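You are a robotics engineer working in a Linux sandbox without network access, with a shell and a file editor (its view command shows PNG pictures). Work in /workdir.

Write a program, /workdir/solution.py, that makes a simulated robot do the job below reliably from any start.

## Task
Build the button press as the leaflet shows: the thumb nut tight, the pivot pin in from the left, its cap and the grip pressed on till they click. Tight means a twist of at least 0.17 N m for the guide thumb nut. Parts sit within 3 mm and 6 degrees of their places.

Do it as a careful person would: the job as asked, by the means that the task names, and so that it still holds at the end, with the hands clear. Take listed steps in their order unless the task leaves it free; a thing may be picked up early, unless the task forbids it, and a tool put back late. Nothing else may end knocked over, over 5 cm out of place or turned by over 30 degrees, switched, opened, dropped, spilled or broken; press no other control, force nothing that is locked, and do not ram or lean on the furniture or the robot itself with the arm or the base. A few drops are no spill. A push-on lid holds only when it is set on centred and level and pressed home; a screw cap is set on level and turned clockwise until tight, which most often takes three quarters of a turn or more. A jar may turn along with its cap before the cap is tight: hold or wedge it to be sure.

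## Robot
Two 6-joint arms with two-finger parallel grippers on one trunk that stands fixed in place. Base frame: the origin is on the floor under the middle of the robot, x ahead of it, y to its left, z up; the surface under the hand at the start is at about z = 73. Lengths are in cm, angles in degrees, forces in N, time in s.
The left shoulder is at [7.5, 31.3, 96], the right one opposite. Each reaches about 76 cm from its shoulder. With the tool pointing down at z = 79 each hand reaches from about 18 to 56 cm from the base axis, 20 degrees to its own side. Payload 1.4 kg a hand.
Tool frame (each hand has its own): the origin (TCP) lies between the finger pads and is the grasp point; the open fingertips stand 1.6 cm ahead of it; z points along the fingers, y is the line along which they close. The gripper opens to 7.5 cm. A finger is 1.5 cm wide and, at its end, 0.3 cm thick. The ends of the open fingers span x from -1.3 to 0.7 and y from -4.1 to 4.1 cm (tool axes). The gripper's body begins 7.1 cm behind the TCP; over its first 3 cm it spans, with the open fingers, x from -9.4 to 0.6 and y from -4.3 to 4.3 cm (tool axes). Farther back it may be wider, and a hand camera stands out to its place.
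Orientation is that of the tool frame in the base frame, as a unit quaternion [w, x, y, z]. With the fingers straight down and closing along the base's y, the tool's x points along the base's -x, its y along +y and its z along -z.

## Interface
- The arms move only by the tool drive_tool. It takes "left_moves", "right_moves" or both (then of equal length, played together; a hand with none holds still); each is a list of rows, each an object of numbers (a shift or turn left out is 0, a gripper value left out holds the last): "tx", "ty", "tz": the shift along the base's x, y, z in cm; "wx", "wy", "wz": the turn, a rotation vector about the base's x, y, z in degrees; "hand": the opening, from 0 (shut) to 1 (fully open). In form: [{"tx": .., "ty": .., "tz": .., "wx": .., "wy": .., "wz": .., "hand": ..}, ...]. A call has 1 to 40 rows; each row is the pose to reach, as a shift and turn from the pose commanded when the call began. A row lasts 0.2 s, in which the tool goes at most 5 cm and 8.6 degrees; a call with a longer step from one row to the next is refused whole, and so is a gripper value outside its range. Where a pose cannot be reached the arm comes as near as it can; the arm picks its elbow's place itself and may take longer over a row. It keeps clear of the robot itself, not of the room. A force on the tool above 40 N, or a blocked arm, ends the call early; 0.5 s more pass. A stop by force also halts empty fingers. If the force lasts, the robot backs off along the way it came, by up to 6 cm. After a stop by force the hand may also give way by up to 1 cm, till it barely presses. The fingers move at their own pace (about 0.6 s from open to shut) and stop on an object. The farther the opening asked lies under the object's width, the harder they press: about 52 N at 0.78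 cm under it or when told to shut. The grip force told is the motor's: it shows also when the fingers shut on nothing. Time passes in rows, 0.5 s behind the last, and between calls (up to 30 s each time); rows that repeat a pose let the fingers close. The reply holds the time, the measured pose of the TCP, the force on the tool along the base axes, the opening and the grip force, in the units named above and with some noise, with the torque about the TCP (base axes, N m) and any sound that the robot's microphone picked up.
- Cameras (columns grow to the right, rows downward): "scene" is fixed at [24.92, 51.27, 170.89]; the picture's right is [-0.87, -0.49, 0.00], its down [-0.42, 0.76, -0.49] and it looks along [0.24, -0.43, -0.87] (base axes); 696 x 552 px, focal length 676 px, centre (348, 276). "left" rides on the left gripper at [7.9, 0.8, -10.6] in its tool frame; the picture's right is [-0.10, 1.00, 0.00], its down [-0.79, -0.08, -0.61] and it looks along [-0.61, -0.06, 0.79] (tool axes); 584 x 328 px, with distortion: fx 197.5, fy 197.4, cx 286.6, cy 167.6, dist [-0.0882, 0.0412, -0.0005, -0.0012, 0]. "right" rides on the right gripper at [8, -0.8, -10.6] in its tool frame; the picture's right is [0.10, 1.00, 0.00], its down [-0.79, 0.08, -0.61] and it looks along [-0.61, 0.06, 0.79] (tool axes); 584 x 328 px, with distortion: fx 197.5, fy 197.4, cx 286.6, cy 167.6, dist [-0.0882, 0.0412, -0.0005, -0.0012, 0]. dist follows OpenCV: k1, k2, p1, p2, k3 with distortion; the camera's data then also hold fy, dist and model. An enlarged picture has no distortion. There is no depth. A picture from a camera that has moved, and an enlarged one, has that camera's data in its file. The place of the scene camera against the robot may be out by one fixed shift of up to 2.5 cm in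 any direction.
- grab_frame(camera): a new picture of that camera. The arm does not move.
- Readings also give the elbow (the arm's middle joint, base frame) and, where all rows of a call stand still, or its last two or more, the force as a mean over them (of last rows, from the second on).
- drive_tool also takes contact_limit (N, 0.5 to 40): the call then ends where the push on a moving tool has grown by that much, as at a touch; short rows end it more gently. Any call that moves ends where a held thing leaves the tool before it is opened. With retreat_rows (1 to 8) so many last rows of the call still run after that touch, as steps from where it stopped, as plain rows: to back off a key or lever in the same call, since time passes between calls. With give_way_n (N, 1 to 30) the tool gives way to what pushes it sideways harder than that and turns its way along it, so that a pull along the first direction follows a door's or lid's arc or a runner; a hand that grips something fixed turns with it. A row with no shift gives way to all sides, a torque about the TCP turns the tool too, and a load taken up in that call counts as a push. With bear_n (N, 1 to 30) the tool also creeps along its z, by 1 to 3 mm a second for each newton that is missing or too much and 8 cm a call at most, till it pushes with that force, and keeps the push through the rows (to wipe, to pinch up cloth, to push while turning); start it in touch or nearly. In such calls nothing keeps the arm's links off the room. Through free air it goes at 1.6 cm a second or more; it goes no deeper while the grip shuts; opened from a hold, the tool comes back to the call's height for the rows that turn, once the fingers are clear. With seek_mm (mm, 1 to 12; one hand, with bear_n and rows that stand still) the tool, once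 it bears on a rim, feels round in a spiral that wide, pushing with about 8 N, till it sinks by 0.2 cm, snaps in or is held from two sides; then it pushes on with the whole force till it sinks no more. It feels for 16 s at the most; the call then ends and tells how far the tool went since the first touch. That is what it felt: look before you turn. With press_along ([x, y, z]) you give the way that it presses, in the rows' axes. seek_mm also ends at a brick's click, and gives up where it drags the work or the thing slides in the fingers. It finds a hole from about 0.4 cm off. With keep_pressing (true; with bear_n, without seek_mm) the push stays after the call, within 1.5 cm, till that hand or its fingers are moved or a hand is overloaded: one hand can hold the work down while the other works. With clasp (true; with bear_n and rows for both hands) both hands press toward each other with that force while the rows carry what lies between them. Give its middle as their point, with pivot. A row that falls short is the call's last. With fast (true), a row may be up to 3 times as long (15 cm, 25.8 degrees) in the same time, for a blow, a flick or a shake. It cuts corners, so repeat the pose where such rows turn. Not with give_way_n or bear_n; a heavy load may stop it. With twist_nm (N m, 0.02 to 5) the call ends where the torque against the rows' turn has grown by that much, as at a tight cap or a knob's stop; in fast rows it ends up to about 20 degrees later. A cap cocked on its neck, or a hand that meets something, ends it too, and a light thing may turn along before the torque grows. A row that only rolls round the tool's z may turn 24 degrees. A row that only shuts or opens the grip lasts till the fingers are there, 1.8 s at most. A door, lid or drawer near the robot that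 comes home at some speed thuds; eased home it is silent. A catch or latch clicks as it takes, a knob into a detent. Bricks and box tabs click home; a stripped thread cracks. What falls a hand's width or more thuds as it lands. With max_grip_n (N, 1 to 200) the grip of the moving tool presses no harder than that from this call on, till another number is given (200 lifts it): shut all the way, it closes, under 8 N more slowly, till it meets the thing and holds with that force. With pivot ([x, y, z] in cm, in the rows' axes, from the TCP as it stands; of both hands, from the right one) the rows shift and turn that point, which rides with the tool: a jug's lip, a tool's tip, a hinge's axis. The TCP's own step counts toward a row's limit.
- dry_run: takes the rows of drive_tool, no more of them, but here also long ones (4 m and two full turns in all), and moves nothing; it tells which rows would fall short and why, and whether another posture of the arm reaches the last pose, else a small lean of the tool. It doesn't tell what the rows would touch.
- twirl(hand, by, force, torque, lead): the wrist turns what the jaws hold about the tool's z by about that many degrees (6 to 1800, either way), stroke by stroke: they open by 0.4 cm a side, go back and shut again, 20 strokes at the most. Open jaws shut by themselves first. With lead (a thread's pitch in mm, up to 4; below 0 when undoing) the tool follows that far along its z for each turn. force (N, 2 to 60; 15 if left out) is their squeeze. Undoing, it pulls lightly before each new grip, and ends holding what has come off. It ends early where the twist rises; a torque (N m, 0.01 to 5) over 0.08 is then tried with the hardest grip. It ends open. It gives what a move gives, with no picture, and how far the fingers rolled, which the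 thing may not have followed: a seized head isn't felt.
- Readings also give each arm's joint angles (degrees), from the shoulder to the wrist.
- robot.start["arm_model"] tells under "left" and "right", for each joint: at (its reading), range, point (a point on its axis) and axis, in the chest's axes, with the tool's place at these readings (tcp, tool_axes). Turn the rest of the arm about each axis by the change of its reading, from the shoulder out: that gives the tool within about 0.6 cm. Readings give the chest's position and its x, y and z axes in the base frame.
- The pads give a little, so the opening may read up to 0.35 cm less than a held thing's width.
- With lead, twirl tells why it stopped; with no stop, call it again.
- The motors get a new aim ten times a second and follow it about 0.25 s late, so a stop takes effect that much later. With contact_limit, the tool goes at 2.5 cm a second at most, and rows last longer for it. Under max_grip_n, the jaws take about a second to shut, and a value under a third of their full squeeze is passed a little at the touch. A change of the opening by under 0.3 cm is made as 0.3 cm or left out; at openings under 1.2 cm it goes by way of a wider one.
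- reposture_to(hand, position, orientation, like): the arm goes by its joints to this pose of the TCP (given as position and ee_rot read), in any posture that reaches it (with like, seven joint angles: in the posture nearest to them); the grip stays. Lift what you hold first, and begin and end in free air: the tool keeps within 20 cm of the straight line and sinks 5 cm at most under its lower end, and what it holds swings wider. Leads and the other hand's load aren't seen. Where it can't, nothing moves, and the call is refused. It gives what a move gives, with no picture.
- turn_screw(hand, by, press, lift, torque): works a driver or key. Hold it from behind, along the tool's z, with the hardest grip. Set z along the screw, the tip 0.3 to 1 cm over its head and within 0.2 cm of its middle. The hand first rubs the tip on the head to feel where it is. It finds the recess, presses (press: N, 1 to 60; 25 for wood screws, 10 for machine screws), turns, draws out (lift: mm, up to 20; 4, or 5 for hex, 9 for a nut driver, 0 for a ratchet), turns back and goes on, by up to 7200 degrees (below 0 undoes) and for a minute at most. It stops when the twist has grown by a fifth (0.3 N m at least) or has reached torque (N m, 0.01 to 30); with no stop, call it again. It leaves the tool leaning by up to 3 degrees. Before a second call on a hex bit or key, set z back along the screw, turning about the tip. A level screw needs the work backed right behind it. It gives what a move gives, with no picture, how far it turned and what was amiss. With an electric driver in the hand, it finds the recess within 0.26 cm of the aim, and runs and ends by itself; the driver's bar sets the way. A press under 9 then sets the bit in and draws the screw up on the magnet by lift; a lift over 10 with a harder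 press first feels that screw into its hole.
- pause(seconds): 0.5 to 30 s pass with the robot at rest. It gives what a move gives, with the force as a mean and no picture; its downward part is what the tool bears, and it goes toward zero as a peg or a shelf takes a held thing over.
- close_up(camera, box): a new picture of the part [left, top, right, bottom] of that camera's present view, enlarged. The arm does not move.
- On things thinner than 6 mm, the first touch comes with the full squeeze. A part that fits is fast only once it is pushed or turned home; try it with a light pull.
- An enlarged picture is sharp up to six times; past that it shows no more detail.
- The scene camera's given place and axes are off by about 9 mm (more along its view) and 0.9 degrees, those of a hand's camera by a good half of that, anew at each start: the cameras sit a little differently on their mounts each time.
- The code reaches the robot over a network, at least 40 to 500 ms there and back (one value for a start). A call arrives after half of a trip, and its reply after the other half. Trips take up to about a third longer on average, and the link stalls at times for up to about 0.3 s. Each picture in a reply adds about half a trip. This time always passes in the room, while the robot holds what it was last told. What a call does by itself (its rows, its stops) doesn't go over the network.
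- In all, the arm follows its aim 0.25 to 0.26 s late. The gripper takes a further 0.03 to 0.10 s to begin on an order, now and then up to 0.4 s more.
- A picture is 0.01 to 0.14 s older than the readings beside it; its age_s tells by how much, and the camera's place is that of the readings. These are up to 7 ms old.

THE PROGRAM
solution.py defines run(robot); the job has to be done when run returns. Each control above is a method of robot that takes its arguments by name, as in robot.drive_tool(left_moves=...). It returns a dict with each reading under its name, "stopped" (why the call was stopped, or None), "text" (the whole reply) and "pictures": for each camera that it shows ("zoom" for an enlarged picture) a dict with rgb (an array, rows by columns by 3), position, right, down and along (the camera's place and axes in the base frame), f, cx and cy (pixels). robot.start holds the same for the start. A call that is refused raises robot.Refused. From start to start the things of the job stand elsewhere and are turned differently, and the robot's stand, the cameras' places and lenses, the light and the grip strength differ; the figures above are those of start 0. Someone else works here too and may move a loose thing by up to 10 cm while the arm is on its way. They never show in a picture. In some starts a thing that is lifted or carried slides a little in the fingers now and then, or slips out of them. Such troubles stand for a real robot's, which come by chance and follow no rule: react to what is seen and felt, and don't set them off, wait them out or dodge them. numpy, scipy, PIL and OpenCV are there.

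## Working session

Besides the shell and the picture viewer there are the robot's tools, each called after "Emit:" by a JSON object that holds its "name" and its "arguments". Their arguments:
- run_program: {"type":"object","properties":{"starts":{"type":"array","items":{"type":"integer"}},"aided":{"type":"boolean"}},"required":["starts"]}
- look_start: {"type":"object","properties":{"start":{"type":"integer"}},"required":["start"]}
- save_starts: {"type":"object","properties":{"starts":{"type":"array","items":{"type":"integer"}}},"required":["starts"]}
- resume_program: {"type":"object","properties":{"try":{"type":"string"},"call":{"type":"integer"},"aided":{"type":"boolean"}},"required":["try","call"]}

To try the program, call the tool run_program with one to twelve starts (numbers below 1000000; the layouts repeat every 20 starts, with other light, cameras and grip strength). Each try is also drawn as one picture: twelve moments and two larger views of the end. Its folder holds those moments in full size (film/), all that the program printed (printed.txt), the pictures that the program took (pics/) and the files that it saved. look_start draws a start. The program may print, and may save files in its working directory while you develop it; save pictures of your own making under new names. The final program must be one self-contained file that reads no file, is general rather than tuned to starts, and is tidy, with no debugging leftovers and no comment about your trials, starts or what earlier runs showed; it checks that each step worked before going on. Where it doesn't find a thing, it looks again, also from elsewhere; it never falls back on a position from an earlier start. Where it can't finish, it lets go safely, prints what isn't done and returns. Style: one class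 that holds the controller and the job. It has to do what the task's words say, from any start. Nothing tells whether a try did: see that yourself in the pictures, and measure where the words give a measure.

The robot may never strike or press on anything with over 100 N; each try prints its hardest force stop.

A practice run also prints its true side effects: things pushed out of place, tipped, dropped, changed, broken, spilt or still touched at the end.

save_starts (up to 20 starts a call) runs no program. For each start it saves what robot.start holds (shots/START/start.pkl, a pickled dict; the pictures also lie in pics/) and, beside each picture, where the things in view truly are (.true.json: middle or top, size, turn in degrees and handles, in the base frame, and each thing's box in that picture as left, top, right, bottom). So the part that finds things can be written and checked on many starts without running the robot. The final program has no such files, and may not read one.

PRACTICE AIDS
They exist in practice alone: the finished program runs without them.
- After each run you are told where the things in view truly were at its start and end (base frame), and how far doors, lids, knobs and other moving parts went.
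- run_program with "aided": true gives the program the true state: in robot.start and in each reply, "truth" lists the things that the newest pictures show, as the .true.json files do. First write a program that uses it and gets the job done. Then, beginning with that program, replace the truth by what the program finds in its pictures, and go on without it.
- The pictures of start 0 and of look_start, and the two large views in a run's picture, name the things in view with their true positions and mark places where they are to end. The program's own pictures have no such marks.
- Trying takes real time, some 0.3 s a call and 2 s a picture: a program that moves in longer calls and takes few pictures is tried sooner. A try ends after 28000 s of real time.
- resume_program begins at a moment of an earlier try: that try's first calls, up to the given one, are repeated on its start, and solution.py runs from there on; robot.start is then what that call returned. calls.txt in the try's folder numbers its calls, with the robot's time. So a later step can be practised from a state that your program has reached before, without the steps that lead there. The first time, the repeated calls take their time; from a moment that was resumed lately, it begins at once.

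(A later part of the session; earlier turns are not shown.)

```bash
cd /workdir; cat src/c_things.py; cat dev/t_.py
```

```text
# ---------------------------------------------------------------- the press and its parts
# Frame axes: origin on the table under the ram, x to the right and y to the back of the press.

TABLE, TABLE_FRONT = 73., 30.
WORK_AREA = np.array([(x, y, TABLE) for x in range(32, 75, 2) for y in range(-60, 43, 2)])
WOOD = (-9, 12.5), (-6, 14.5), (.38, 3.5)
PLATE = (-4.5, 10), (-3.5, 13), (3.5, 5.7)
ARM = (-1.95, 1.95), (-2.1, 7.37), (14.5, 17.5)
CHEEK = (.89, 1.95), (3.62, 7.37), (17.5, 24.2)
STOP = (-.89, .89), (4.35, 7.37), (17.5, 21.73)
COLUMN = (-1.95, 1.95), (7.25, 12.5), (5.7, 17.5)
PIVOT = np.array([0, 5.5, 22.87])
STUD = np.array([6.64, 0, 7.85])
DOWEL = np.array([8.83, 0, 6.68])
FRAME_MIDDLE = np.array([1.75, 4.25, 0])


def frame_shape():
    (_, side), (nose, _), (under, top) = ARM
    (slot, _), (front, back), (_, crown) = CHEEK
    deck, (near, far) = PLATE[2][1], COLUMN[1]
    shapes = [brick(*PLATE), block(*np.array(WOOD) + [.06, -.06]), block(*ARM), block(*STOP),
              wire([(-side, front, top), (-side, nose, top), (side, nose, top), (side, front, top)]),
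              wire([(-side, near - .5, under), (-side, nose, under), (side, nose, under), (side, near - .5, under)]),
              wire(loop(*STOP[:2], STOP[2][1])), ring(1.04, (0, 0, top)), ring(.64, (0, 0, deck)),
              hull([(x, y, z) for x in (.1 - side, side - .1) for y, z in
                    [(near + .1, deck), (far - .1, deck), (far - .5, 13.5), (9.8, top - .7), (near + .1, top)]])]
    shapes += [lathe([(r, deck), (r, at[2])], (at[0], 0, 0)) for r, at in ((.27, STUD), (.3, DOWEL))]
    for s in (-1, 1):
        x = sorted((s * slot, s * side))
        shapes += [block(x, *CHEEK[1:]), wire(loop(x, CHEEK[1], crown)),
                   wire([(s * side, nose, under), (s * side, nose, top)]),
                   wire([(x[0], front, crown), (x[0], front, top), (x[1], front, top), (x[1], front, crown)]),
                   wire([(s * side, back, top), (s * side, back, crown)]),
                   wire([(s * slot, back, STOP[2][1]), (s * slot, back, crown)]),
                   ring(.44, PIVOT + s * side * X, X), ring(.44, PIVOT + s * slot * X, X),
                   rod((s * (side - .5), near + .5, deck + .5), (s * (side - .5), near + .5, 12), .5)]
    x, y, z = np.array(WOOD) + [.3, -.3]
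    for level in z:
        corners = loop(x, y, level)
        shapes += [rod(a, b, .3) for a, b in zip(corners, corners[1:])]
    return join(*shapes)


FRAME_SHAPE = frame_shape()
FRAME_BOXES = [box_of(*WOOD), box_of(*PLATE), box_of(*ARM), box_of(*COLUMN), box_of(ARM[0], *CHEEK[1:]),
               post(.3, (5.7, STUD[2]), STUD[0]), post(.3, (5.7, DOWEL[2]), DOWEL[0])]

# A part's origin is its leading end: it goes to its seat along its own -z, the last depth cm inside something.
# width is what the fingers close on, and the fingertips stay above hold (in the part's z).
Part = namedtuple('Part', 'shape boxes height width hold seat depth spins')


def turned_part(profile, rings, posts, width, hold, seat, depth, smooth=False):
    shape = join(lathe(profile, smooth=smooth), *[ring(r, (0, 0, z)) for r, z in rings])
    return Part(shape, [post(r, z) for r, *z in posts], profile[-1][1], width, (0, 0, hold), seat, depth, None)


PARTS = {
    'die': turned_part([(.6, 0), (.6, 1.1), (1.2, 1.1), (1.2, 2.47), (1.05, 2.7)], [(.85, 2.71)],
                       [(.6, 0, 1.1), (1.2, 1.1, 2.7)], 2.4, 1.35, shift(0, 0, 4.6), 1.1),
    'guide': Part(join(brick((-3.8, 3.1), (-2.2, 2.2), (0, .54), .15), brick((-3.8, -3.09), (-2.2, 2.2), (.54, 2.16), .15),
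                       ring(.38, (0, 0, .54)), ring(.38, (2.2, 0, .54))),
                  [box_of((-3.8, 3.1), (-2.2, 2.2), (0, .54)), box_of((-3.8, -3.09), (-2.2, 2.2), (0, 2.16))],
                  2.16, 4.4, (-3.35, 0, .3), shift(STUD[0], 0, 5.7), 2.15, (0, 180)),
    'nut': turned_part([(.64, 0), (.64, .75), (1.265, .75), (1.265, 1.8), (1.17, 1.9)], [(.43, 1.91), (.33, -.01)],
                       [(.64, 0, .75), (1.265, .75, 1.9)], 2.53, .65, shift(STUD[0], 0, 6.24), 1.61),
    'bush': turned_part([(.9, 0), (.99, .1), (.99, 2.88), (1.4, 2.88), (1.4, 3.51), (1.325, 3.6)], [(.85, 3.61), (.75, -.01)],
                        [(1, 0, 2.88), (1.4, 2.88, 3.6)], 2.8, 2.2, shift(0, 0, 14.62), 2.88),
    'spring': Part(coil(.97, .26, [0, .55, 6.45, 7], [.11, .13, 2.27, 2.29]), [post(1.1, (0, 2.4))],
                   2.4, 2.2, (0, 0, .6), shift(0, 0, 18.22), 0., None),
    'ram': turned_part([(.54, 0), (.695, .2), (.695, 9), (1.3, 9), (1.3, 9.88), (1.2, 10)], [],
                       [(.7, 0, 9), (1.3, 9, 10)], 2.6, 8.5, shift(0, 0, 11.62), 9.7),
    'lever': Part(join(brick((-.8, .8), (-7.76, 1.8), (0, 2), .2), ring(.46, (.8, 0, 1), X), ring(.46, (-.8, 0, 1), X),
                       lathe([(.49, 7.76), (.49, 16.83), (.36, 17)], (0, 0, 1), -Y)),
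                  [box_of((-.8, .8), (-7.76, 1.8), (0, 2)), box_of((-.5, .5), (-17, -7.76), (.5, 1.5))],
                  2., 1.6, (0, -5.2, .45), shift(0, PIVOT[1], 21.8), 2.4, (90, -90)),
    'pin': turned_part([(.32, 0), (.4, .1), (.4, 5), (1.01, 5), (1.01, 6.29), (.9, 6.4)], [],
                       [(.4, 0, 5), (1.01, 5, 6.4)], 2.02, 5.15, along(-X, PIVOT + 3.05 * X), 5.),
    'cap': turned_part([(1.01, 0), (1.01, 1), (1, 1.45), (.8, 1.7)], [(.85, 1.71), (.42, -.01)], [(1.01, 0, 1.7)],
                       2.02, .3, along(X, PIVOT + 1.95 * X), 1.1, True),
    'grip': turned_part([(1.09, 0), (1.09, 4.03), (1.5, 4.86), (1.65, 5.54), (1.39, 6.61), (.58, 7.2)], [(.52, -.01)],
                        [(1.09, 0, 4.2), (1.6, 4.2, 7.2)], 2.18, 1.9, along(-Y, PIVOT - 13 * Y), 4., True)}

KNOB = PARTS['grip']._replace(width=3.3, hold=(0, 0, 4.4))  # the grip, held by its ball
PINCH = np.array([0, 0, .8])
MOST_LEAD = 9.6  # degrees; with a joint's aim farther ahead, the arm counts as blocked
FINGERTIP = np.array([0, 0, 1.6])
FIRM_TWIST = .3  # N m

# A stance is the x and y of the frame's middle and its heading; at home both hands reach every seat.
HOME, HOME_SPREAD = np.array([47., -9, -85]), np.array([3.5, 6, 8])
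STANCE_CM = np.array([1, 1, .2])
BASE_RIM = wire(loop(*WOOD[:2], 2), 2.5)['edges'][:, :3]
FEET = np.array(loop((-7.5, 11), (-4.5, 13), 0)[:4])
FRAME_WEIGHT, FRICTION, PAYLOAD = 25., .9, 14.
FOOT_LOADS = np.array([(FRAME_WEIGHT, *loads) for loads in product((0, 1.5, 3, 5.5, 8), repeat=4)
                       if 0 <= FRAME_WEIGHT - sum(loads) <= PAYLOAD])
GRASP_BEARS = np.array([1.6, .45, 1.6])  # N m about the tool's axes
HAUL_GRASPS = np.array([pose(tool_axes(spin, tilt), at) for tilt in range(-20, 81, 10)
                        for at, spins in (((0, 5.5, 21), (0, 90, 180, -90)), ((0, .2, 15.8), (90, -90))) for spin in spins])
BASE_HOLDS = np.array([pose(tool_axes(spin, tilt, roll), (x, y, WOOD[2][1])) @ shift(-FINGERTIP) for spin in range(0, 181, 30)
                       for x, y in ((-7, -4.5), (-2, -4.8), (6, -4.8), (11, -4.8))
                       for tilt in (0, 15, 30) for roll in (-45, 0, 45)])

TILT = dict(die=-30, guide=-25, nut=0, pin=20, cap=20)  # liked between the tool's z and the part's -z
LIFT = dict(die=2., pin=3.3)  # out of the die block
RELEASE = dict(bush=.9, nut=1.6)  # height over the seat at which the fingers open
SQUEEZE = dict(spring=10)
WEIGHT = dict(die=.65, guide=1.6, nut=.4, bush=.5, spring=.1, ram=1.45, lever=2.7, pin=.5, cap=.1, grip=.4)  # N
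ENTRY = dict(die=(.2, 10), guide=(.1, -6), nut=(.1, -8), bush=(.3, 10), pin=(.12, 10),
             cap=(.12, -10))  # cm short of the middle and degrees of lean with which a part first touches
ENTERED = dict(nut=.3, cap=.3)
# By how much a part that was left at its seat may be off, in its own axes.
DRIFT = {**dict.fromkeys(PARTS, (.12, .12, .5, 1.5, 1.5, .01)), 'guide': (.12, .12, .5, 1.5, 1.5, 2),
         'spring': (.4, .4, .05, .3, .3, .01), 'grip': (.3, .1, .5, 1.5, 2, .01),
         'lever': (.08, .2, .1, 1.5, 1, 2.5), 'pinned lever': (.06, .015, .05, 1.5, 1, 2.5)}
VAGUE = {'spring': (.02, .02, .4), 'pinned lever': (.02, .5, .02)}  # coils and a rod look much the same when slid along
SEATED_BELOW, SEATED_WITHIN = dict(nut=.9, cap=.42, grip=1.), dict(spring=.55, lever=.2, grip=1.)  # cm, if not the usual
REST_TURNS = dict(guide=range(0, 360, 45), lever=range(-60, 61, 30), grip=range(-60, 61, 30))
HANDY = np.array([42, 35, TABLE])  # for the left hand
MEETS = dict(ram='spring', pin='lever', cap='pin')  # a part that is put on may push this one away, or else sets it right
DETOUR = 2.  # cost of setting a part down on the way
SEATED_BY = dict(guide=['right'], pin=['left'], cap=['right'])  # at home, only this hand gets to the seat

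BLOCK_SIZE = (-8.5, 8.5), (-3, 3), (0, 3.2)
BLOCK_HOLES = np.array([(x, 0, 4.5) for x in (0, -5.5, 5.5)])
PARTS['block'] = Part(brick(*BLOCK_SIZE), [box_of(*BLOCK_SIZE)], 3.2, 6., (0, 0, 0), None, 0., (0,))
STEPS = 'die', 'guide', 'nut', 'bush', 'spring', 'ram', 'lever', 'pin', 'cap', 'grip'
LIKELY, SURE = .42, .62  # scores of a match
TALLEST = 10.  # of the loose things
BUSY = .006  # clutter that bare table does not reach
ALIKE = 'nut', 'bush', 'spring', 'cap'  # small and round, so that one may be taken for another from afar
IN_BLOCK = dict(die=2.08, pin=.8)  # height at which they stand in the die block
TINT = dict(block='yellow', bush='yellow', nut='yellow', lever='red', cap='black', grip='black')  # all others are grey


def frame_at(stances, level):
    at = np.concatenate([stances[..., :2], 0 * stances[..., 2:] + level], -1)
    return pose(turn(2, stances[..., 2]), at) @ shift(-FRAME_MIDDLE)


def stance_of(T):
    return np.r_[apply(T, FRAME_MIDDLE)[:2], heading(T[:3, 0])]


def stance_gap(start, end):
    gap = end - start
    return np.concatenate([gap[..., :2], wrap(gap[..., 2:])], -1)


def finger_shape(gap):
    """The fingers and their rail as solids, in tool axes."""
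    tip, knee, root = FINGER[[0, 4, -1]]
    return join(*[hull([(x, side * (gap / 2 + y), z) for z, low, thick in ends for x in (low, FINGER_EDGE) for y in (0, thick)])
                  for side in (-1, 1) for ends in ((tip, knee), (knee, root))], block((-9.4, .6), (-4.3, 4.3), (-10, -7)))


def finger_edges(gap):
    """The fingers' outline as their own camera sees it."""
    lines = [([(.65, .308, 1.4), (.65, .761, -1.114), (.65, 2.082, -4.25)], .15), ([(.65, .06, 1.6), (.65, .26, 1.6)], .03),
             ([(-.548, 0, 1.4), (-1.829, .011, 0), (-4.49, .192, -3)], .15)]
    return join(*[wire((np.array(line) + gap / 2 * Y) * [1, side, 1], step) for side in (-1, 1) for line, step in lines])


def grasp_poses(part, tilts, spins):
    """Tool poses in a part's axes: tilted from its -z toward the heading spin."""
    lean = np.sin(np.radians(tilts))
    R = tool_axes(spins, tilts)
    far_end = min(part.height - part.hold[2] - .25, 1.7)
    rise = np.where(np.abs(tilts) <= 90, .62 * np.abs(lean), far_end + (.62 - far_end) * np.abs(lean))
    tip = np.array(part.hold) + rise[..., None] * Z + .7 * lean[..., None] * turn(2, spins)[..., 0]
    return pose(R, tip - 1.6 * R[..., 2])


TILTS = np.r_[-180:-100:10., -100:100:5., 100:180:10.]


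def grasp_table(part):
    """A part's grasps by kind; grasps of one kind differ only by a turn that leaves the part the same."""
    spins = part.spins
    grasps = grasp_poses(part, *np.meshgrid(TILTS, np.arange(-180, 180, 10.) if spins is None else spins, indexing='ij'))
    return grasps if spins is None else grasps.reshape(-1, 1, 4, 4)


GRASPS = {name: grasp_table(part) for name, part in PARTS.items()}
KNOB_GRASPS = grasp_table(KNOB).reshape(-1, 4, 4)


def makeshift_tables(name):
    """Grasps for when the usual ones fail: on the guide's fence or plate, the lever's top and bottom, a short part's ends."""
    part = PARTS[name]
    if name == 'guide':
        return [np.array([[grasp_poses(part._replace(hold=(-3.45, y, .75)), np.array(tilt), spin)]
                          for tilt in range(0, 101, 10) for spin in (90, -90) for y in (0, -1.3 * np.sign(spin))]),
                np.array([[pose(tool_axes(spin, tilt), (x, 0, .27)) @ shift(0, 0, -1.1)]
                          for tilt in range(-180, 180, 15) for spin in (0, 180) for x in (-2, 2)])]
    if name == 'lever':
        return [np.array([[shift(0, 0, 1) @ pose(turn(1, a)) @ shift(0, 0, -.5) @ grasp_poses(part, np.array(tilt), spin)]
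                          for a in (90, -90) for spin in (90, -90) for tilt in (0, 10, 20, 30)])]
    ends = pose(turn(2, np.arange(0, 360, 10)), part.height / 2 * Z) @ pose(turn(0, [[90], [-90]])) @ shift(0, 0, -1.1)
    return [ends] if part.height < 5 else []


def width_of(name, grasp):
    """What the fingers close on in a grasp."""
    if name == 'guide' and abs(grasp[0, 1]) > .7:
        return .71
    return PARTS[name].height if abs(grasp[2, 1]) > .7 else PARTS[name].width


def askew(name, T, skew):
    """Where a part at T comes to lie if the fingers close on it so many degrees askew."""
    return swung(T, np.array(PARTS[name].hold) + .7 * Z, skew)


def opening(width, skew=0):
    """The gap with which the fingers come to a part."""
    return min(width + 2 + abs(skew) / 12, FULL_GAP)


def corners_of(boxes):
    signs = np.array([(x, y, z) for x in (-1, 1) for y in (-1, 0, 1) for z in (-1, 1)])
    return np.vstack([apply(box.pose, signs * box.half) for box in boxes])


def middle_of(name):
    corners = corners_of(PARTS[name].boxes)
    return (corners.min(0) + corners.max(0)) / 2


def size_of(name):
    return np.ptp(corners_of(PARTS[name].boxes), axis=0).max()


def core_of(name):
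    """Points inside a part; of the lever, inside its painted bar."""
    steps = np.array(np.meshgrid(*[np.linspace(-.6, .6, 4)] * 3)).reshape(3, -1).T
    return np.vstack([apply(box.pose, steps * box.half) for box in PARTS[name].boxes[:1 if name == 'lever' else 2]])


def balance_of(name):
    """A part's centre of gravity."""
    return np.average([box.pose[:3, 3] for box in PARTS[name].boxes], 0, [box.half.prod() for box in PARTS[name].boxes])


def settled(name, ups):
    """Where up is in a part's axes once it has toppled to rest from each of these attitudes."""
    arms, steps = balance_of(name) - corners_of(PARTS[name].boxes), .04 * np.array(list(product((0, -1, 1), repeat=3)))
    for _ in range(50):
        tries = unit(ups[:, None] + steps)
        ups = tries[np.arange(len(ups)), (tries @ arms.T).max(2).argmin(1)]
    return ups


def rests_of(name):
    """The poses in which a part rests with its middle over the origin; it is laid out in the first."""
    part, weight, rests = PARTS[name], balance_of(name), []
    for axis in (0,) if part.spins is None else (0, 1):
        R = turn(axis, np.arange(360))
        points = corners_of(part.boxes) if name == 'spring' else contour(part.shape, 999 * np.eye(3)[axis])[:, :3]
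        height = ((weight - points) @ R[:, 2].T).max(0)
        steady = (height == minimum_filter1d(height, 21, mode='wrap')) & (height < 6.5)
        rests += [shift((R[a] @ (weight - middle_of(name))) * [1, 1, 0] + height[a] * Z) @ pose(R[a]) @ shift(-weight)
                  for a in np.flatnonzero(steady) if (a <= 180 or part.spins) and (a or not axis)]
    if name in ('lever', 'spring'):  # these are the same when turned over
        return [rest for rest in rests if rest[[0, 2], 2].min() > -.5]
    if name == 'guide':  # it does not balance on its fence
        return [rest for rest in rests if rest[2, 2] > -.99]
    return rests[1:] + rests[:1] if name == 'grip' else rests


RESTS = {name: rests_of(name) for name in PARTS}
SAFE_RESTS = dict(RESTS, ram=RESTS['ram'][1::-1])  # for setting a part down, the best first


def on_table(points, margin=0):
    """Which points lie where the work may be."""
    return (np.abs(points[:, :2] - [53, -12]) < np.add([29, 54], margin)).all(1)


def scale_of(view):
    """About how many pixels a cm of the table takes in a view."""
    return view['f'] * max(-view['camera'][2, 2], .5) / (view['camera'][2, 3] - TABLE)


def is_round(name, T):
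    """Whether a part at T looks the same from all sides."""
    return PARTS[name].spins is None and abs(T[2, 2]) > .9


def swung(T, middle, degrees):
    """The pose turned about the upright through a point of it."""
    centre = apply(T, middle)
    return shift(centre) @ pose(turn(2, degrees)) @ shift(-centre) @ T


def levelled(T, seen):
    """The pose T, slid over the table and turned about the upright to where it was seen."""
    R = turn(2, rotvec(seen[:3, :3] @ T[:3, :3].T)[2]) @ T[:3, :3]
    return pose(R, [*seen[:2, 3], T[2, 3]])


def level_trust(T, cm, degrees):
    """Trust in the pose of a thing that rests on something level."""
    R = np.kron(np.eye(2), T[:3, :3])
    return R.T @ trust_of(cm, cm, .12, .3, .3, degrees) @ R


# One leg of a part's way: it is taken, maybe askew, and then seated or set down at a place.
Leg = namedtuple('Leg', 'cost hand grasp skew place')
NO_LEG = Leg(np.inf, None, None, 0, None)


class Trouble(Exception):
    """A step did not work."""


class Lost(Trouble):
    """A thing is not where it was."""


import numpy as np,glob,pickle,re
from sol import PARTS,middle_of,apply,corners_of
np.set_printoptions(precision=2,suppress=True,linewidth=170)
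from ends import names
nom={n:(lambda c:(c.min(0)+c.max(0))/2)(apply(PARTS[n].seat,corners_of(PARTS[n].boxes))) for n in names[1:]}
nom['frame']=np.array([1.75,4.25,12.1])
print({k:v.round(2) for k,v in nom.items()})
rng=np.random.default_rng(0)
RIGID=dict(frame=(.0,.0),die=(.03,.03),bush=(.03,.03),nut=(.02,.02),guide=(.06,.06),pin=(.08,.04),cap=(.08,.04))
def offsets(P,yaw):
    """posterior of the grip's and lever's offset, given the rounding"""
    N=200000;a=np.radians(yaw+rng.uniform(-.5,.5,N));c,s=np.cos(a),np.sin(a)
    f=np.array(P['frame'][:2])+rng.uniform(-.05,.05,(N,2))
    def local(n):
        d=np.array(P[n][:2])+rng.uniform(-.05,.05,(N,2))-f
        return np.c_[d[:,0]*c+d[:,1]*s,-d[:,0]*s+d[:,1]*c]+nom['frame'][:2]-nom[n][:2]
    w=np.ones(N)
    for n,sg in RIGID.items():
        if n!='frame' and n in P: w*=np.exp(-.5*((local(n)/(np.array(sg)+.02))**2).sum(1))
    w/=w.sum();g=local('grip');m=w@g
    return m,np.sqrt(w@(g-m)**2),w@local('lever'),w@(np.linalg.norm(g,axis=1)>.3)
for f in ('/tmp/ends65.txt','/tmp/ends66.txt'):
    for line in open(f):
        st,t=line.split(':');A=np.array(t.split(),float).reshape(11,4)
        print(st,*offsets({n:A[i] for i,n in enumerate(names) if not np.isnan(A[i,0])},A[0,3]))
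NAMES={'frame':'press frame','die':'lower die','guide':'edge guide','nut':'guide thumb nut','bush':'guide bush','lever':'press lever','pin':'pivot pin','cap':'pivot cap','grip':'lever grip'}
print('logged: true offset, lever, program estimate, sightings of the grip')
for d in sorted(glob.glob('../runs/06[0-4]_*')):
    try: S=pickle.load(open(d+'/shots.pkl','rb'));log=open(d+'/log.txt').read()
    except Exception: continue
    if 'DONE grip' not in log: continue
    T=S[-1]['truth'];P={k:T[v]['centre'] for k,v in NAMES.items()}
    m,sd,l,p=offsets(P,T['press frame']['yaw'])
    est=apply(S[-1]['seated']['grip'],middle_of('grip'))-nom['grip']
    print(d[8:],m,l,round(p,2),'est',est,log.count("see_seated ['grip']"))
```

```bash
cd /workdir; cat src/d_core.py | sed -n 1,400p
```

```text
# ---------------------------------------------------------------- the controller and the job

# What the pictures teach, in blocks of six numbers: each arm's joint offsets, backlash, passing play,
# camera mount and the place of its load, then the places of the scene camera, the frame and the part in focus.
BLOCKS = {name: slice(6 * i, 6 * i + 6) for i, name in enumerate(
    [f'{hand} {kind}' for hand in SIDE for kind in ('joints', 'backlash', 'play', 'mount', 'load')]
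    + ['scene', 'frame', 'focus'])}
PLAY = .13
ARM_DOUBT = [1, 1, 1, 2.5, 2.5, 3] + [.1] * 6 + [PLAY] * 6 + [.4, .4, .4, .5, .5, .5] + [0] * 6
FIRST_DOUBT = np.array(ARM_DOUBT * 2 + [1.5, 1.5, 2, 1, 1, 1] + [5, 5, .2, .1, .1, 10] + [0] * 6)
LOOSE = trust_of(1.5, 1.5, 1.5, 4, 4, 4)
FOLDED = -53., 133, 20, 0, 0  # all joints but the first of an arm that is out of the way
USUAL_LAG = np.array([[-.45, -.9, -.5, -.6, -.55, -.3], [.45, .7, .6, .5, .55, .3]])  # degrees, turning down and up


class PressBuilder:
    def __init__(self, robot):
        self.robot = robot
        self.state, self.spread = 0 * FIRST_DOUBT, np.diag(FIRST_DOUBT ** 2)
        self.read, self.gap, self.grip, self.heard = {}, {}, {}, ''
        self.flank = {hand: np.zeros(6) for hand in SIDE}
        self.note(robot.start)
        self.aim = {hand: forward(hand, q) for hand, q in self.read.items()}
        self.lag = {hand: USUAL_LAG.copy() for hand in SIDE}
        self.lens = robot.start['pictures']
        self.mounts = {hand: inverse(self.aim[hand]) @ self.told_camera(self.lens[hand]) for hand in SIDE}
        self.white = {name: np.median(lens['rgb'], (0, 1)) for name, lens in self.lens.items()}
        self.frame_anchor, self.front = None, 0.
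        self.loose, self.last_seen = {}, {}
        self.seated, self.tried, self.fast, self.faint = {}, set(), set(), set()
        self.held, self.focus = {}, None
        self.fixtures, self.unsure, self.refuted = [], [], []
        self.failed = {hand: [] for hand in SIDE}
        self.folded = {hand: self.out_of_sight(hand) for hand in SIDE}
        self.random = np.random.default_rng(0)

    # ------------------------------------------------------------ readings and estimates

    def note(self, reply):
        """Takes in the readings of a reply."""
        self.heard += ''.join(line for line in reply.get('text', '').splitlines() if line.startswith('heard'))
        for hand in SIDE:
            if hand + '_position' in reply:
                R = Rotation.from_quat(np.roll(reply[hand + '_ee_rot'], -1)).as_matrix()
                self.note_pose(hand, pose(R, reply[hand + '_position']))
                self.gap[hand], self.grip[hand] = reply[hand + '_finger_gap'], reply[hand + '_gripper_force']
        return reply

    def note_pose(self, hand, T):
        q = joints_for(hand, T)[0]
        kept = np.exp(-np.maximum(np.abs(q - self.read.get(hand, q)) - .08, 0) / 3)
        play = BLOCKS[hand + ' play']
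        self.state[play] *= kept
        self.spread[play] *= kept[:, None]
        self.spread[:, play] *= kept
        self.spread[play, play] += np.diag(PLAY ** 2 * (1 - kept ** 2))
        self.read[hand] = q

    @staticmethod
    def told_camera(picture):
        axes = np.array([picture['right'], picture['down'], picture['along']]).T
        return pose(Rotation.from_matrix(axes).as_matrix(), picture['position'])

    def note_flanks(self, hand):
        """Works out on which side of its backlash each joint's torque holds it."""
        q = self.read[hand]
        lead = joints_for(hand, self.aim[hand])[0] - q - self.lag[hand].mean(0)
        torque = STIFFNESS * np.radians(lead + give(hand, q, (-3.8, 0, -10), 7.5 * Z)) + [0, 5, 4, 0, 0, 0]
        self.flank[hand] = np.tanh(torque / .25)

    def offsets(self, hand):
        return self.state[BLOCKS[hand + ' joints']]

    def joints(self, hand, state=None):
        """The true joint angles."""
        state = self.state if state is None else state
        offsets, backlash, play = (state[..., BLOCKS[f'{hand} {kind}']] for kind in ('joints', 'backlash', 'play'))
        return self.read[hand] + offsets + play - (.2 + backlash) * self.flank[hand]

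    def lead(self, hand):
        """By how much each joint's aim leads it."""
        return joints_for(hand, self.aim[hand])[0] + self.offsets(hand) - self.joints(hand)

    def tool(self, hand):
        return forward(hand, self.joints(hand))

    def mount(self, hand, state=None):
        return nudge(self.mounts[hand], (self.state if state is None else state)[..., BLOCKS[hand + ' mount']])

    def camera(self, name, state=None):
        state = self.state if state is None else state
        if name == 'scene':
            return nudge(self.told_camera(self.lens[name]), state[..., BLOCKS[name]])
        return forward(name, self.joints(name, state)) @ self.mount(name, state)

    def frame(self, state=None):
        return nudge(self.frame_anchor, (self.state if state is None else state)[..., BLOCKS['frame']])

    def level(self):
        """The table's height."""
        return TABLE if self.frame_anchor is None else self.frame()[2, 3]

    def unsettle_frame(self, cm, degrees, guess=None):
        """Allows for the frame having slid or turned on the table."""
        block = BLOCKS['frame']
        if guess is not None:
            slid = between(self.frame(), guess)
            self.frame_anchor = self.frame() @ pose(turn(2, slid[5]), [slid[0], slid[1], 0])
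            self.state[block] = 0
        self.spread[block, block] += np.diag([cm, cm, 0, 0, 0, degrees]) ** 2

    def work(self, state=None):
        """The frame's pose, shifted as far as the part in focus is off its seat."""
        state = self.state if state is None else state
        seat = PARTS[self.focus].seat if self.focus else np.eye(4)
        return nudge(self.frame(state) @ seat, state[..., BLOCKS['focus']]) @ inverse(seat)

    def focus_on(self, name):
        """Has the pictures correct the place of that seated part from now on, or of none."""
        self.focus, block = name, BLOCKS['focus']
        self.state[block] = self.spread[block] = self.spread[:, block] = 0
        if name:
            self.state[block] = between(PARTS[name].seat, self.seated[name])
            self.unsettle_focus(1)

    def focus_kind(self):
        return 'pinned lever' if self.focus == 'lever' and 'pin' in self.fast else self.focus

    def unsettle_focus(self, share):
        if self.focus:
            self.spread[BLOCKS['focus'], BLOCKS['focus']] += np.diag(np.multiply(DRIFT[self.focus_kind()], share) ** 2)

    def learn(self, predict, seen, information, floor):
        """Kalman update from a pose seen by a camera; a pose that is too surprising is refused."""
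        noise = np.linalg.inv(information + .01 * LOOSE) + floor
        state, steps = self.state.copy(), .01 * np.r_[np.zeros((1, len(self.state))), np.eye(len(self.state))]
        for _ in range(3):
            errors = between(seen, predict(state + steps))
            J = (errors[1:] - errors[0]).T / .01
            surprise = J @ (state - self.state) - errors[0]
            weight = np.linalg.inv(J @ self.spread @ J.T + noise)
            gain = self.spread @ J.T @ weight
            state = self.state + gain @ surprise
        if surprise @ weight @ surprise > 45:
            return False
        rest = np.eye(len(state)) - gain @ J
        self.state, self.spread = state, rest @ self.spread @ rest.T + gain @ noise @ gain.T
        return True

    def learn_part(self, view, match, place, name):
        """Kalman update from the match of a small part; place tells its pose for a state."""
        measured = inverse(view['camera']) @ match.pose
        sight = inverse(measured)[:3, 3]
        floor = np.diag(np.r_[VAGUE.get(name, [.02] * 3), .3, .3, .3]) ** 2
        floor[:3, :3] += np.outer(sight, sight) * .013 ** 2
        floor[3:, 3:] += np.eye(3) - np.outer(unit(sight), unit(sight))
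        return self.learn(lambda state: inverse(self.camera(view['name'], state)) @ place(state), measured,
                          match.information, floor)

    def load(self, hand, state=None):
        """The pose of the part in a hand."""
        state = self.state if state is None else state
        return nudge(self.camera(hand, state) @ self.held[hand][1], state[..., BLOCKS[hand + ' load']])

    def in_hand(self, hand):
        """The held part's pose in tool axes."""
        return inverse(self.tool(hand)) @ self.load(hand)

    def slip(self, hand, cm, degrees):
        """Covariance of a slip of the held part between the fingers."""
        pinch, lever = np.array(PARTS[self.held[hand][0]].hold) + .7 * Z, np.eye(6)
        lever[:3, 3:] = np.radians(np.cross(pinch, np.eye(3))).T
        J = lever @ np.kron(np.eye(2), self.in_hand(hand)[:3, :3].T) * [cm, .25 * cm, cm, .35 * degrees, degrees, .35 * degrees]
        return J @ J.T

    def unsettle_load(self, hand, cm, degrees):
        block = BLOCKS[hand + ' load']
        self.spread[block, block] += self.slip(hand, cm, degrees)

    def note_load(self, hand, name, T):
        """Starts the estimate of a part that the fingers have closed on at T."""
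        block, P = BLOCKS[hand + ' load'], inverse(self.tool(hand)) @ T
        self.held[hand] = name, inverse(self.mount(hand)) @ shift(-apply(P, PARTS[name].hold + .55 * Z) * Y) @ P
        self.state[block] = self.spread[block] = self.spread[:, block] = 0
        self.unsettle_load(hand, .2, 1.5)

    def place_of(self, name):
        """Where a part is now."""
        for hand, (held, _) in self.held.items():
            if held == name:
                return self.load(hand)
        return self.frame() @ self.seated[name] if name in self.seated else self.loose[name]

    # ------------------------------------------------------------ pictures

    def look(self, name, point=None, radius=0.):
        """A view of that camera, enlarged so that it shows about radius cm around the point."""
        lens = self.lens[name]
        size = np.array(lens['rgb'].shape[1::-1])
        middle = half = size / 2
        if point is not None:
            seen = apply(inverse(self.camera(name)), point)
            seen[2] = max(seen[2], 3.)
            ray = seen[:2] / seen[2]
            k1, k2 = lens.get('dist', (0, 0))[:2]
            squared = min(ray @ ray, 2.)
            half = size / 2 * np.clip(2 * lens['f'] * radius / seen[2] / size[1], 1 / 6, 1)
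            middle = [lens['cx'], lens['cy']] + lens['f'] * ray * (1 + k1 * squared + k2 * squared ** 2)
            middle = np.clip(middle, half, size - half)
        box = [int(round(edge)) for edge in np.r_[middle - half, middle + half]]
        picture = self.note(self.robot.close_up(camera=name, box=box))['pictures']['zoom']
        if name in SIDE:
            self.note_pose(name, self.told_camera(picture) @ inverse(self.mounts[name]))
        view = dict(make_view(picture, self.camera(name)), name=name)
        if point is None:
            table = WORK_AREA[in_view(view, WORK_AREA)]
            table = table[~hidden(table, view['camera'][:3, 3], self.cover(name)['solids'], 1.)]
            if len(table) > 100:
                self.white[name] = np.median(view['rgb'][tuple(project(view, table).astype(int).T[::-1])], 0)
        return dict(view, white=self.white[name])

    def cover(self, camera, without=()):
        """What may hide things from a camera."""
        hands = [] if 'arms' in without else SIDE
        shapes = [moved(self.tool(hand), finger_shape(self.gap[hand])) for hand in hands]
        shapes += [shadow_of(self.arm_boxes(hand, shy=0)[1:]) for hand in hands if hand != camera]
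        known = [*self.seated, *self.loose, *(name for name, _ in self.held.values())]
        shapes += [moved(self.place_of(name), PARTS[name].shape) for name in known if name not in without]
        if 'frame' not in without and self.frame_anchor is not None:
            shapes.append(moved(self.frame(), FRAME_SHAPE))
        return join(*shapes)

    def covered(self, view, *without):
        return dict(view, camera=self.camera(view['name']), cover=self.cover(view['name'], without))

    def see_frame(self, view, reach=0., guess=None):
        """Corrects the estimates from the frame's edges in a view; reach is how far off they, or a guess, may be.

        Only a wide view, searched 2 cm or more, is believed when it says that the frame has moved."""
        name, T, view = view['name'], self.frame() if guess is None else guess, self.covered(view, 'frame')
        matches = [fit(FRAME_SHAPE, T, view, LOOSE, (7, 4, 2, 1)),
                   search(FRAME_SHAPE, [T], view, 1.2, trust_of(.5, .5, .5, .7, .7, .7), (0, 3, 14), cell=3, tries=2)]
        if reach or max(match.score for match in matches) < .4:
            eye = view['camera']
            rolled = [eye @ pose(turn(2, a), 2.3 * step * Z) @ inverse(eye) @ T
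                      for a in (0, -2.5, 2.5, -5, 5) for step in np.arange(-(reach // 2), reach // 2 + 1)]
            matches.append(search(FRAME_SHAPE, rolled, view, max(reach, 1.2), LOOSE, (0, 3, 14), cell=3, tries=5))
        match = max(matches, key=lambda match: match.score - .006 * np.linalg.norm(between(T, match.pose)[3:]))
        if match.score < .36 or match.count < 60:
            return False
        measured = inverse(view['camera']) @ match.pose
        for _ in range(2):
            if self.learn(lambda state: inverse(self.camera(name, state)) @ self.frame(state), measured,
                          match.information, np.diag([.01, .01, .01, .03, .03, .03]) ** 2):
                return True
            if match.score < .45 or reach < 2:
                break
            self.unsettle_frame(.7, 3)
        return False

    def look_at_frame(self, hand, point, radius, reach=0.):
        """Sees the frame around a point with a hand's camera, in a wider view if need be."""
        return self.see_frame(self.look(hand, point, radius), reach) or self.see_frame(self.look(hand, point, 20), 2.)

    def see_focus(self, camera, point, radius, reach=.5):
        """Corrects the place of the part in focus; tells whether it is there, or None if the camera can't see its place."""
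        name = self.focus
        part, view = PARTS[name], self.covered(self.look(camera, point, radius), name)
        guesses = self.work() @ part.seat @ pose(turn(2, [0, -1.5, 1.5, -3, 3] if name == 'lever' else [0]))
        if len(outline(part.shape, guesses[0], view)) < 40:
            return None
        match = search(part.shape, guesses, view, reach, trust_of(*DRIFT[name]), part.hold, tries=4 + len(guesses))
        seen = match.score > .36 and match.count > 25 and self.learn_part(
            view, match, lambda state: self.work(state) @ part.seat, self.focus_kind())
        self.seated[name] = nudge(part.seat, self.state[BLOCKS['focus']])
        return seen

    def see_fingers(self, hand):
        """Corrects the hand camera's mount from a view of the fingers."""
        view = self.look(hand, apply(self.tool(hand), (0, 0, -.5)), 3.6)
        guesses = [shift(view['camera'][:3, 2] * depth) @ self.tool(hand) for depth in (0, -.6, .6)]
        match = search(finger_edges(self.gap[hand]), guesses, view, 1.2, trust_of(.5, .5, .5, .6, .6, .6), (0, 0, 0), cell=4)
        measured, floor = inverse(view['camera']) @ match.pose, np.diag([.03, .02, .03, .15, .15, .15]) ** 2
        return match.score > .6 and self.learn(lambda state: inverse(self.mount(hand, state)), measured, match.information, floor)

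    # ------------------------------------------------------------ free room

    def arm_boxes(self, hand, q=None, shy=1.):
        """Boxes around an arm; shy adds the room that the robot itself keeps around its links."""
        q = self.joints(hand) if q is None else q
        side, wide = SIDE[hand], self.gap[hand] / 2
        boxes = [box_of((-2.5, .7), (-wide - .8, wide + .8), (-1.4, 1.6)), box_of((-6, .7), (-wide - 2, wide + 2), (-4, -1.4)),
                 box_of((-9.4, .7), (-max(4.3, wide + 3.3), max(4.3, wide + 3.3)), (-10.1, -4)), post(3.4, (-21, -10), -4.4),
                 box_of((7.3, 10.1), (.8 * side - 1.4, .8 * side + 1.4), (-13.1, -10.3)), box_of((-1, 8), (-1, 1), (-13, -11.8))]
        knots = arm_balls(hand, q)[[0, 5, 6, 11, 12, 13]]
        knots[5] += (.45 * shy - .2) * (knots[5] - knots[4])
        radii = np.array([4.5, 6, 5.3, 3.6, 3.6]) + shy * np.array([1.5, 1.5, 1.5, .9, .9])
        return boxes_at(forward(hand, q), boxes) + [bar(*link) for link in zip(knots, knots[1:], radii)]

    def obstacles(self, hand, without=()):
        """Boxes around all that this hand must not touch."""
        boxes = [box_of((0, 120), (-120, 120), (50, self.level())), *TRUNK, *self.fixtures]
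        if 'frame' not in without and self.frame_anchor is not None:
            boxes += boxes_at(self.frame(), FRAME_BOXES)
        if 'arm' not in without:
            boxes += self.arm_boxes(OTHER[hand])
        for name in [*self.seated, *self.loose]:
            if name not in without:
                boxes += boxes_at(self.place_of(name), PARTS[name].boxes)
        return boxes

    def unknown(self):
        """The room that things not yet found may take."""
        return [box_of((0, 120), (-120, 120), (50, self.level() + TALLEST))] if self.missing() else []

    def load_balls(self, hand):
        """Balls along the part that a hand holds."""
        if hand not in self.held:
            return np.zeros((0, 5))
        rows = []
        for box in boxes_at(self.in_hand(hand), PARTS[self.held[hand][0]].boxes):
            radius = box.half.min()
            spans = [np.linspace(radius - half, half - radius, 1 + int(2 * half / max(radius, 1)) * (half > radius))
                     for half in box.half]
            rows += [(*p, radius, .3) for p in apply(box.pose, np.stack(np.meshgrid(*spans), -1).reshape(-1, 3))]
        return np.array(rows)

    def room(self, hand, q, gap, boxes, loaded=False):
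        """Spare room at joint angles: as a share of what is ample for close work, and in cm."""
        balls = hand_balls(hand, gap)
        camera = len(balls) - 1
        if loaded:
            balls = np.r_[balls, self.load_balls(hand)]
        links, points = arm_balls(hand, q), apply(forward(hand, q), balls[:, :3])
        spare = distance(np.concatenate([points, links[..., 3:, :]], -2), boxes) - np.r_[balls[:, 3], [LINK_RADIUS] * 11]
        share = (spare / np.r_[balls[:, 4], [1.5] * 11]).min(-1)
        to_forearm = np.linalg.norm(links[..., 6:12, :] - points[..., camera, None, :], axis=-1).min(-1) - 6
        upper = links[..., 5:6, :] - links[..., :1, :]
        points = points - links[..., :1, :]
        points -= upper * np.clip((points * upper).sum(-1, keepdims=True) / UPPER_ARM ** 2, 0, 1)
        to_upper_arm = (np.linalg.norm(points, axis=-1) - balls[:, 3]).min(-1) - LINK_RADIUS
        to_axis = ((links[..., 12, :] - arm_base(hand)) * turn(2, q[..., 0])[..., 0]).sum(-1) - 5  # there the arm would flip
        inward = np.minimum(to_upper_arm, to_axis)
        return np.min([share, to_forearm, inward / 1.5], 0), np.min([spare.min(-1), 7 * to_forearm, inward], 0)

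    def spare_angle(self, hand, q):
        q = q - self.offsets(hand)
        return np.minimum(np.minimum(q - LOWEST, HIGHEST - q).min(-1), (q[..., 2] - ELBOW_BEND - 18) / 2)

    def reach(self, hand, T):
        """Joint angles for true tool poses, and the degrees that are spare."""
        q, spare = joints_for(hand, T)
        return q, np.where(spare < -10, spare, self.spare_angle(hand, q))

    def way_out(self, hand, q, gap, boxes):
        """A short straight way from close work to free air."""
        T = forward(hand, q)
        share, cm = self.room(hand, q, gap, boxes, True)
        if cm > 2:
            return q[None]
        back = -T[:3, 2]
        flat = unit(back * [1, 1, 0])
        ways = unit([back, Z, back + Z, flat + .3 * Z, flat, back + .6 * T[:3, 0], back - .6 * T[:3, 0], -X + .3 * Z, -X + Z])
        qs, spare = self.reach(hand, shift(ways[:, None] * np.arange(15)[:, None]) @ T)
        shares, cms = self.room(hand, qs, gap, boxes, True)
        good = np.minimum.accumulate(np.minimum(spare - min(1, spare[0, 0]), shares - min(.1, share - .2)), 1) >= 0
        worth = np.where(good, np.minimum(cms, 2.2) + np.minimum.accumulate(np.minimum(shares, 1), 1) - .03 * np.arange(15), -99)
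        way, steps = np.unravel_index(worth.argmax(), worth.shape)
        return qs[way, :steps + 1]

    def toil(self, hand, corners):
        """The length of a way; with a load it counts for more the higher that is, and the nearer the table's edge."""
        tools = forward(hand, np.concatenate(np.linspace(corners[:-1], corners[1:], 7, axis=1)))
        steps = np.linalg.norm(between(tools[:-1], tools[1:]) * np.repeat([1, .4], 3), axis=1)
        x, _, z = (tools[:-1, :3, 3] + tools[1:, :3, 3]).T / 2
        return steps @ (.2 + (hand in self.held) * (z - TABLE) / np.maximum(x - TABLE_FRONT + 3, 2))

    def route(self, hand, start, goal, gap, boxes):
        """Corners of a way through free air between two postures, found by trees that grow from both ends."""
        ends = np.array([start, goal])
        worlds = [(world, self.room(hand, ends, gap, world, True)[1]) for world in (boxes, self.unknown()) if world]
        margin, ceiling = 3., forward(hand, ends)[:, 2, 3].max() + 3

        def inland(qs):
            """How far a load is from where it could fall off the table, or far."""
            x, y, z = forward(hand, qs)[:, :3, 3].T
            return np.c_[x - TABLE_FRONT - 3, 50 - np.abs(y), ceiling - z] * (hand in self.held)

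        def advance(a, b):
            """The farthest posture on the straight way from a to b up to which there is room."""
            qs = np.linspace(a, b, 3 + int(np.abs((b - a) * SWEEP).sum() / 3.5))
            for first in range(1, len(qs), 12):
                part = qs[first:first + 12]
                gain = margin ** 2 / 120 * np.abs(part[:, None] - ends).max(2) - .25
                free = np.all([self.room(hand, part, gap, world, True)[1] > np.minimum(margin, (at_ends + gain).min(1))
                               for world, at_ends in worlds], 0) & (inland(part) > np.minimum(inland(ends).min(0), 0) - 1).all(1)
                if not free.all():
                    return qs[max(first + free.argmin() - 2, 0)]
            return b
```

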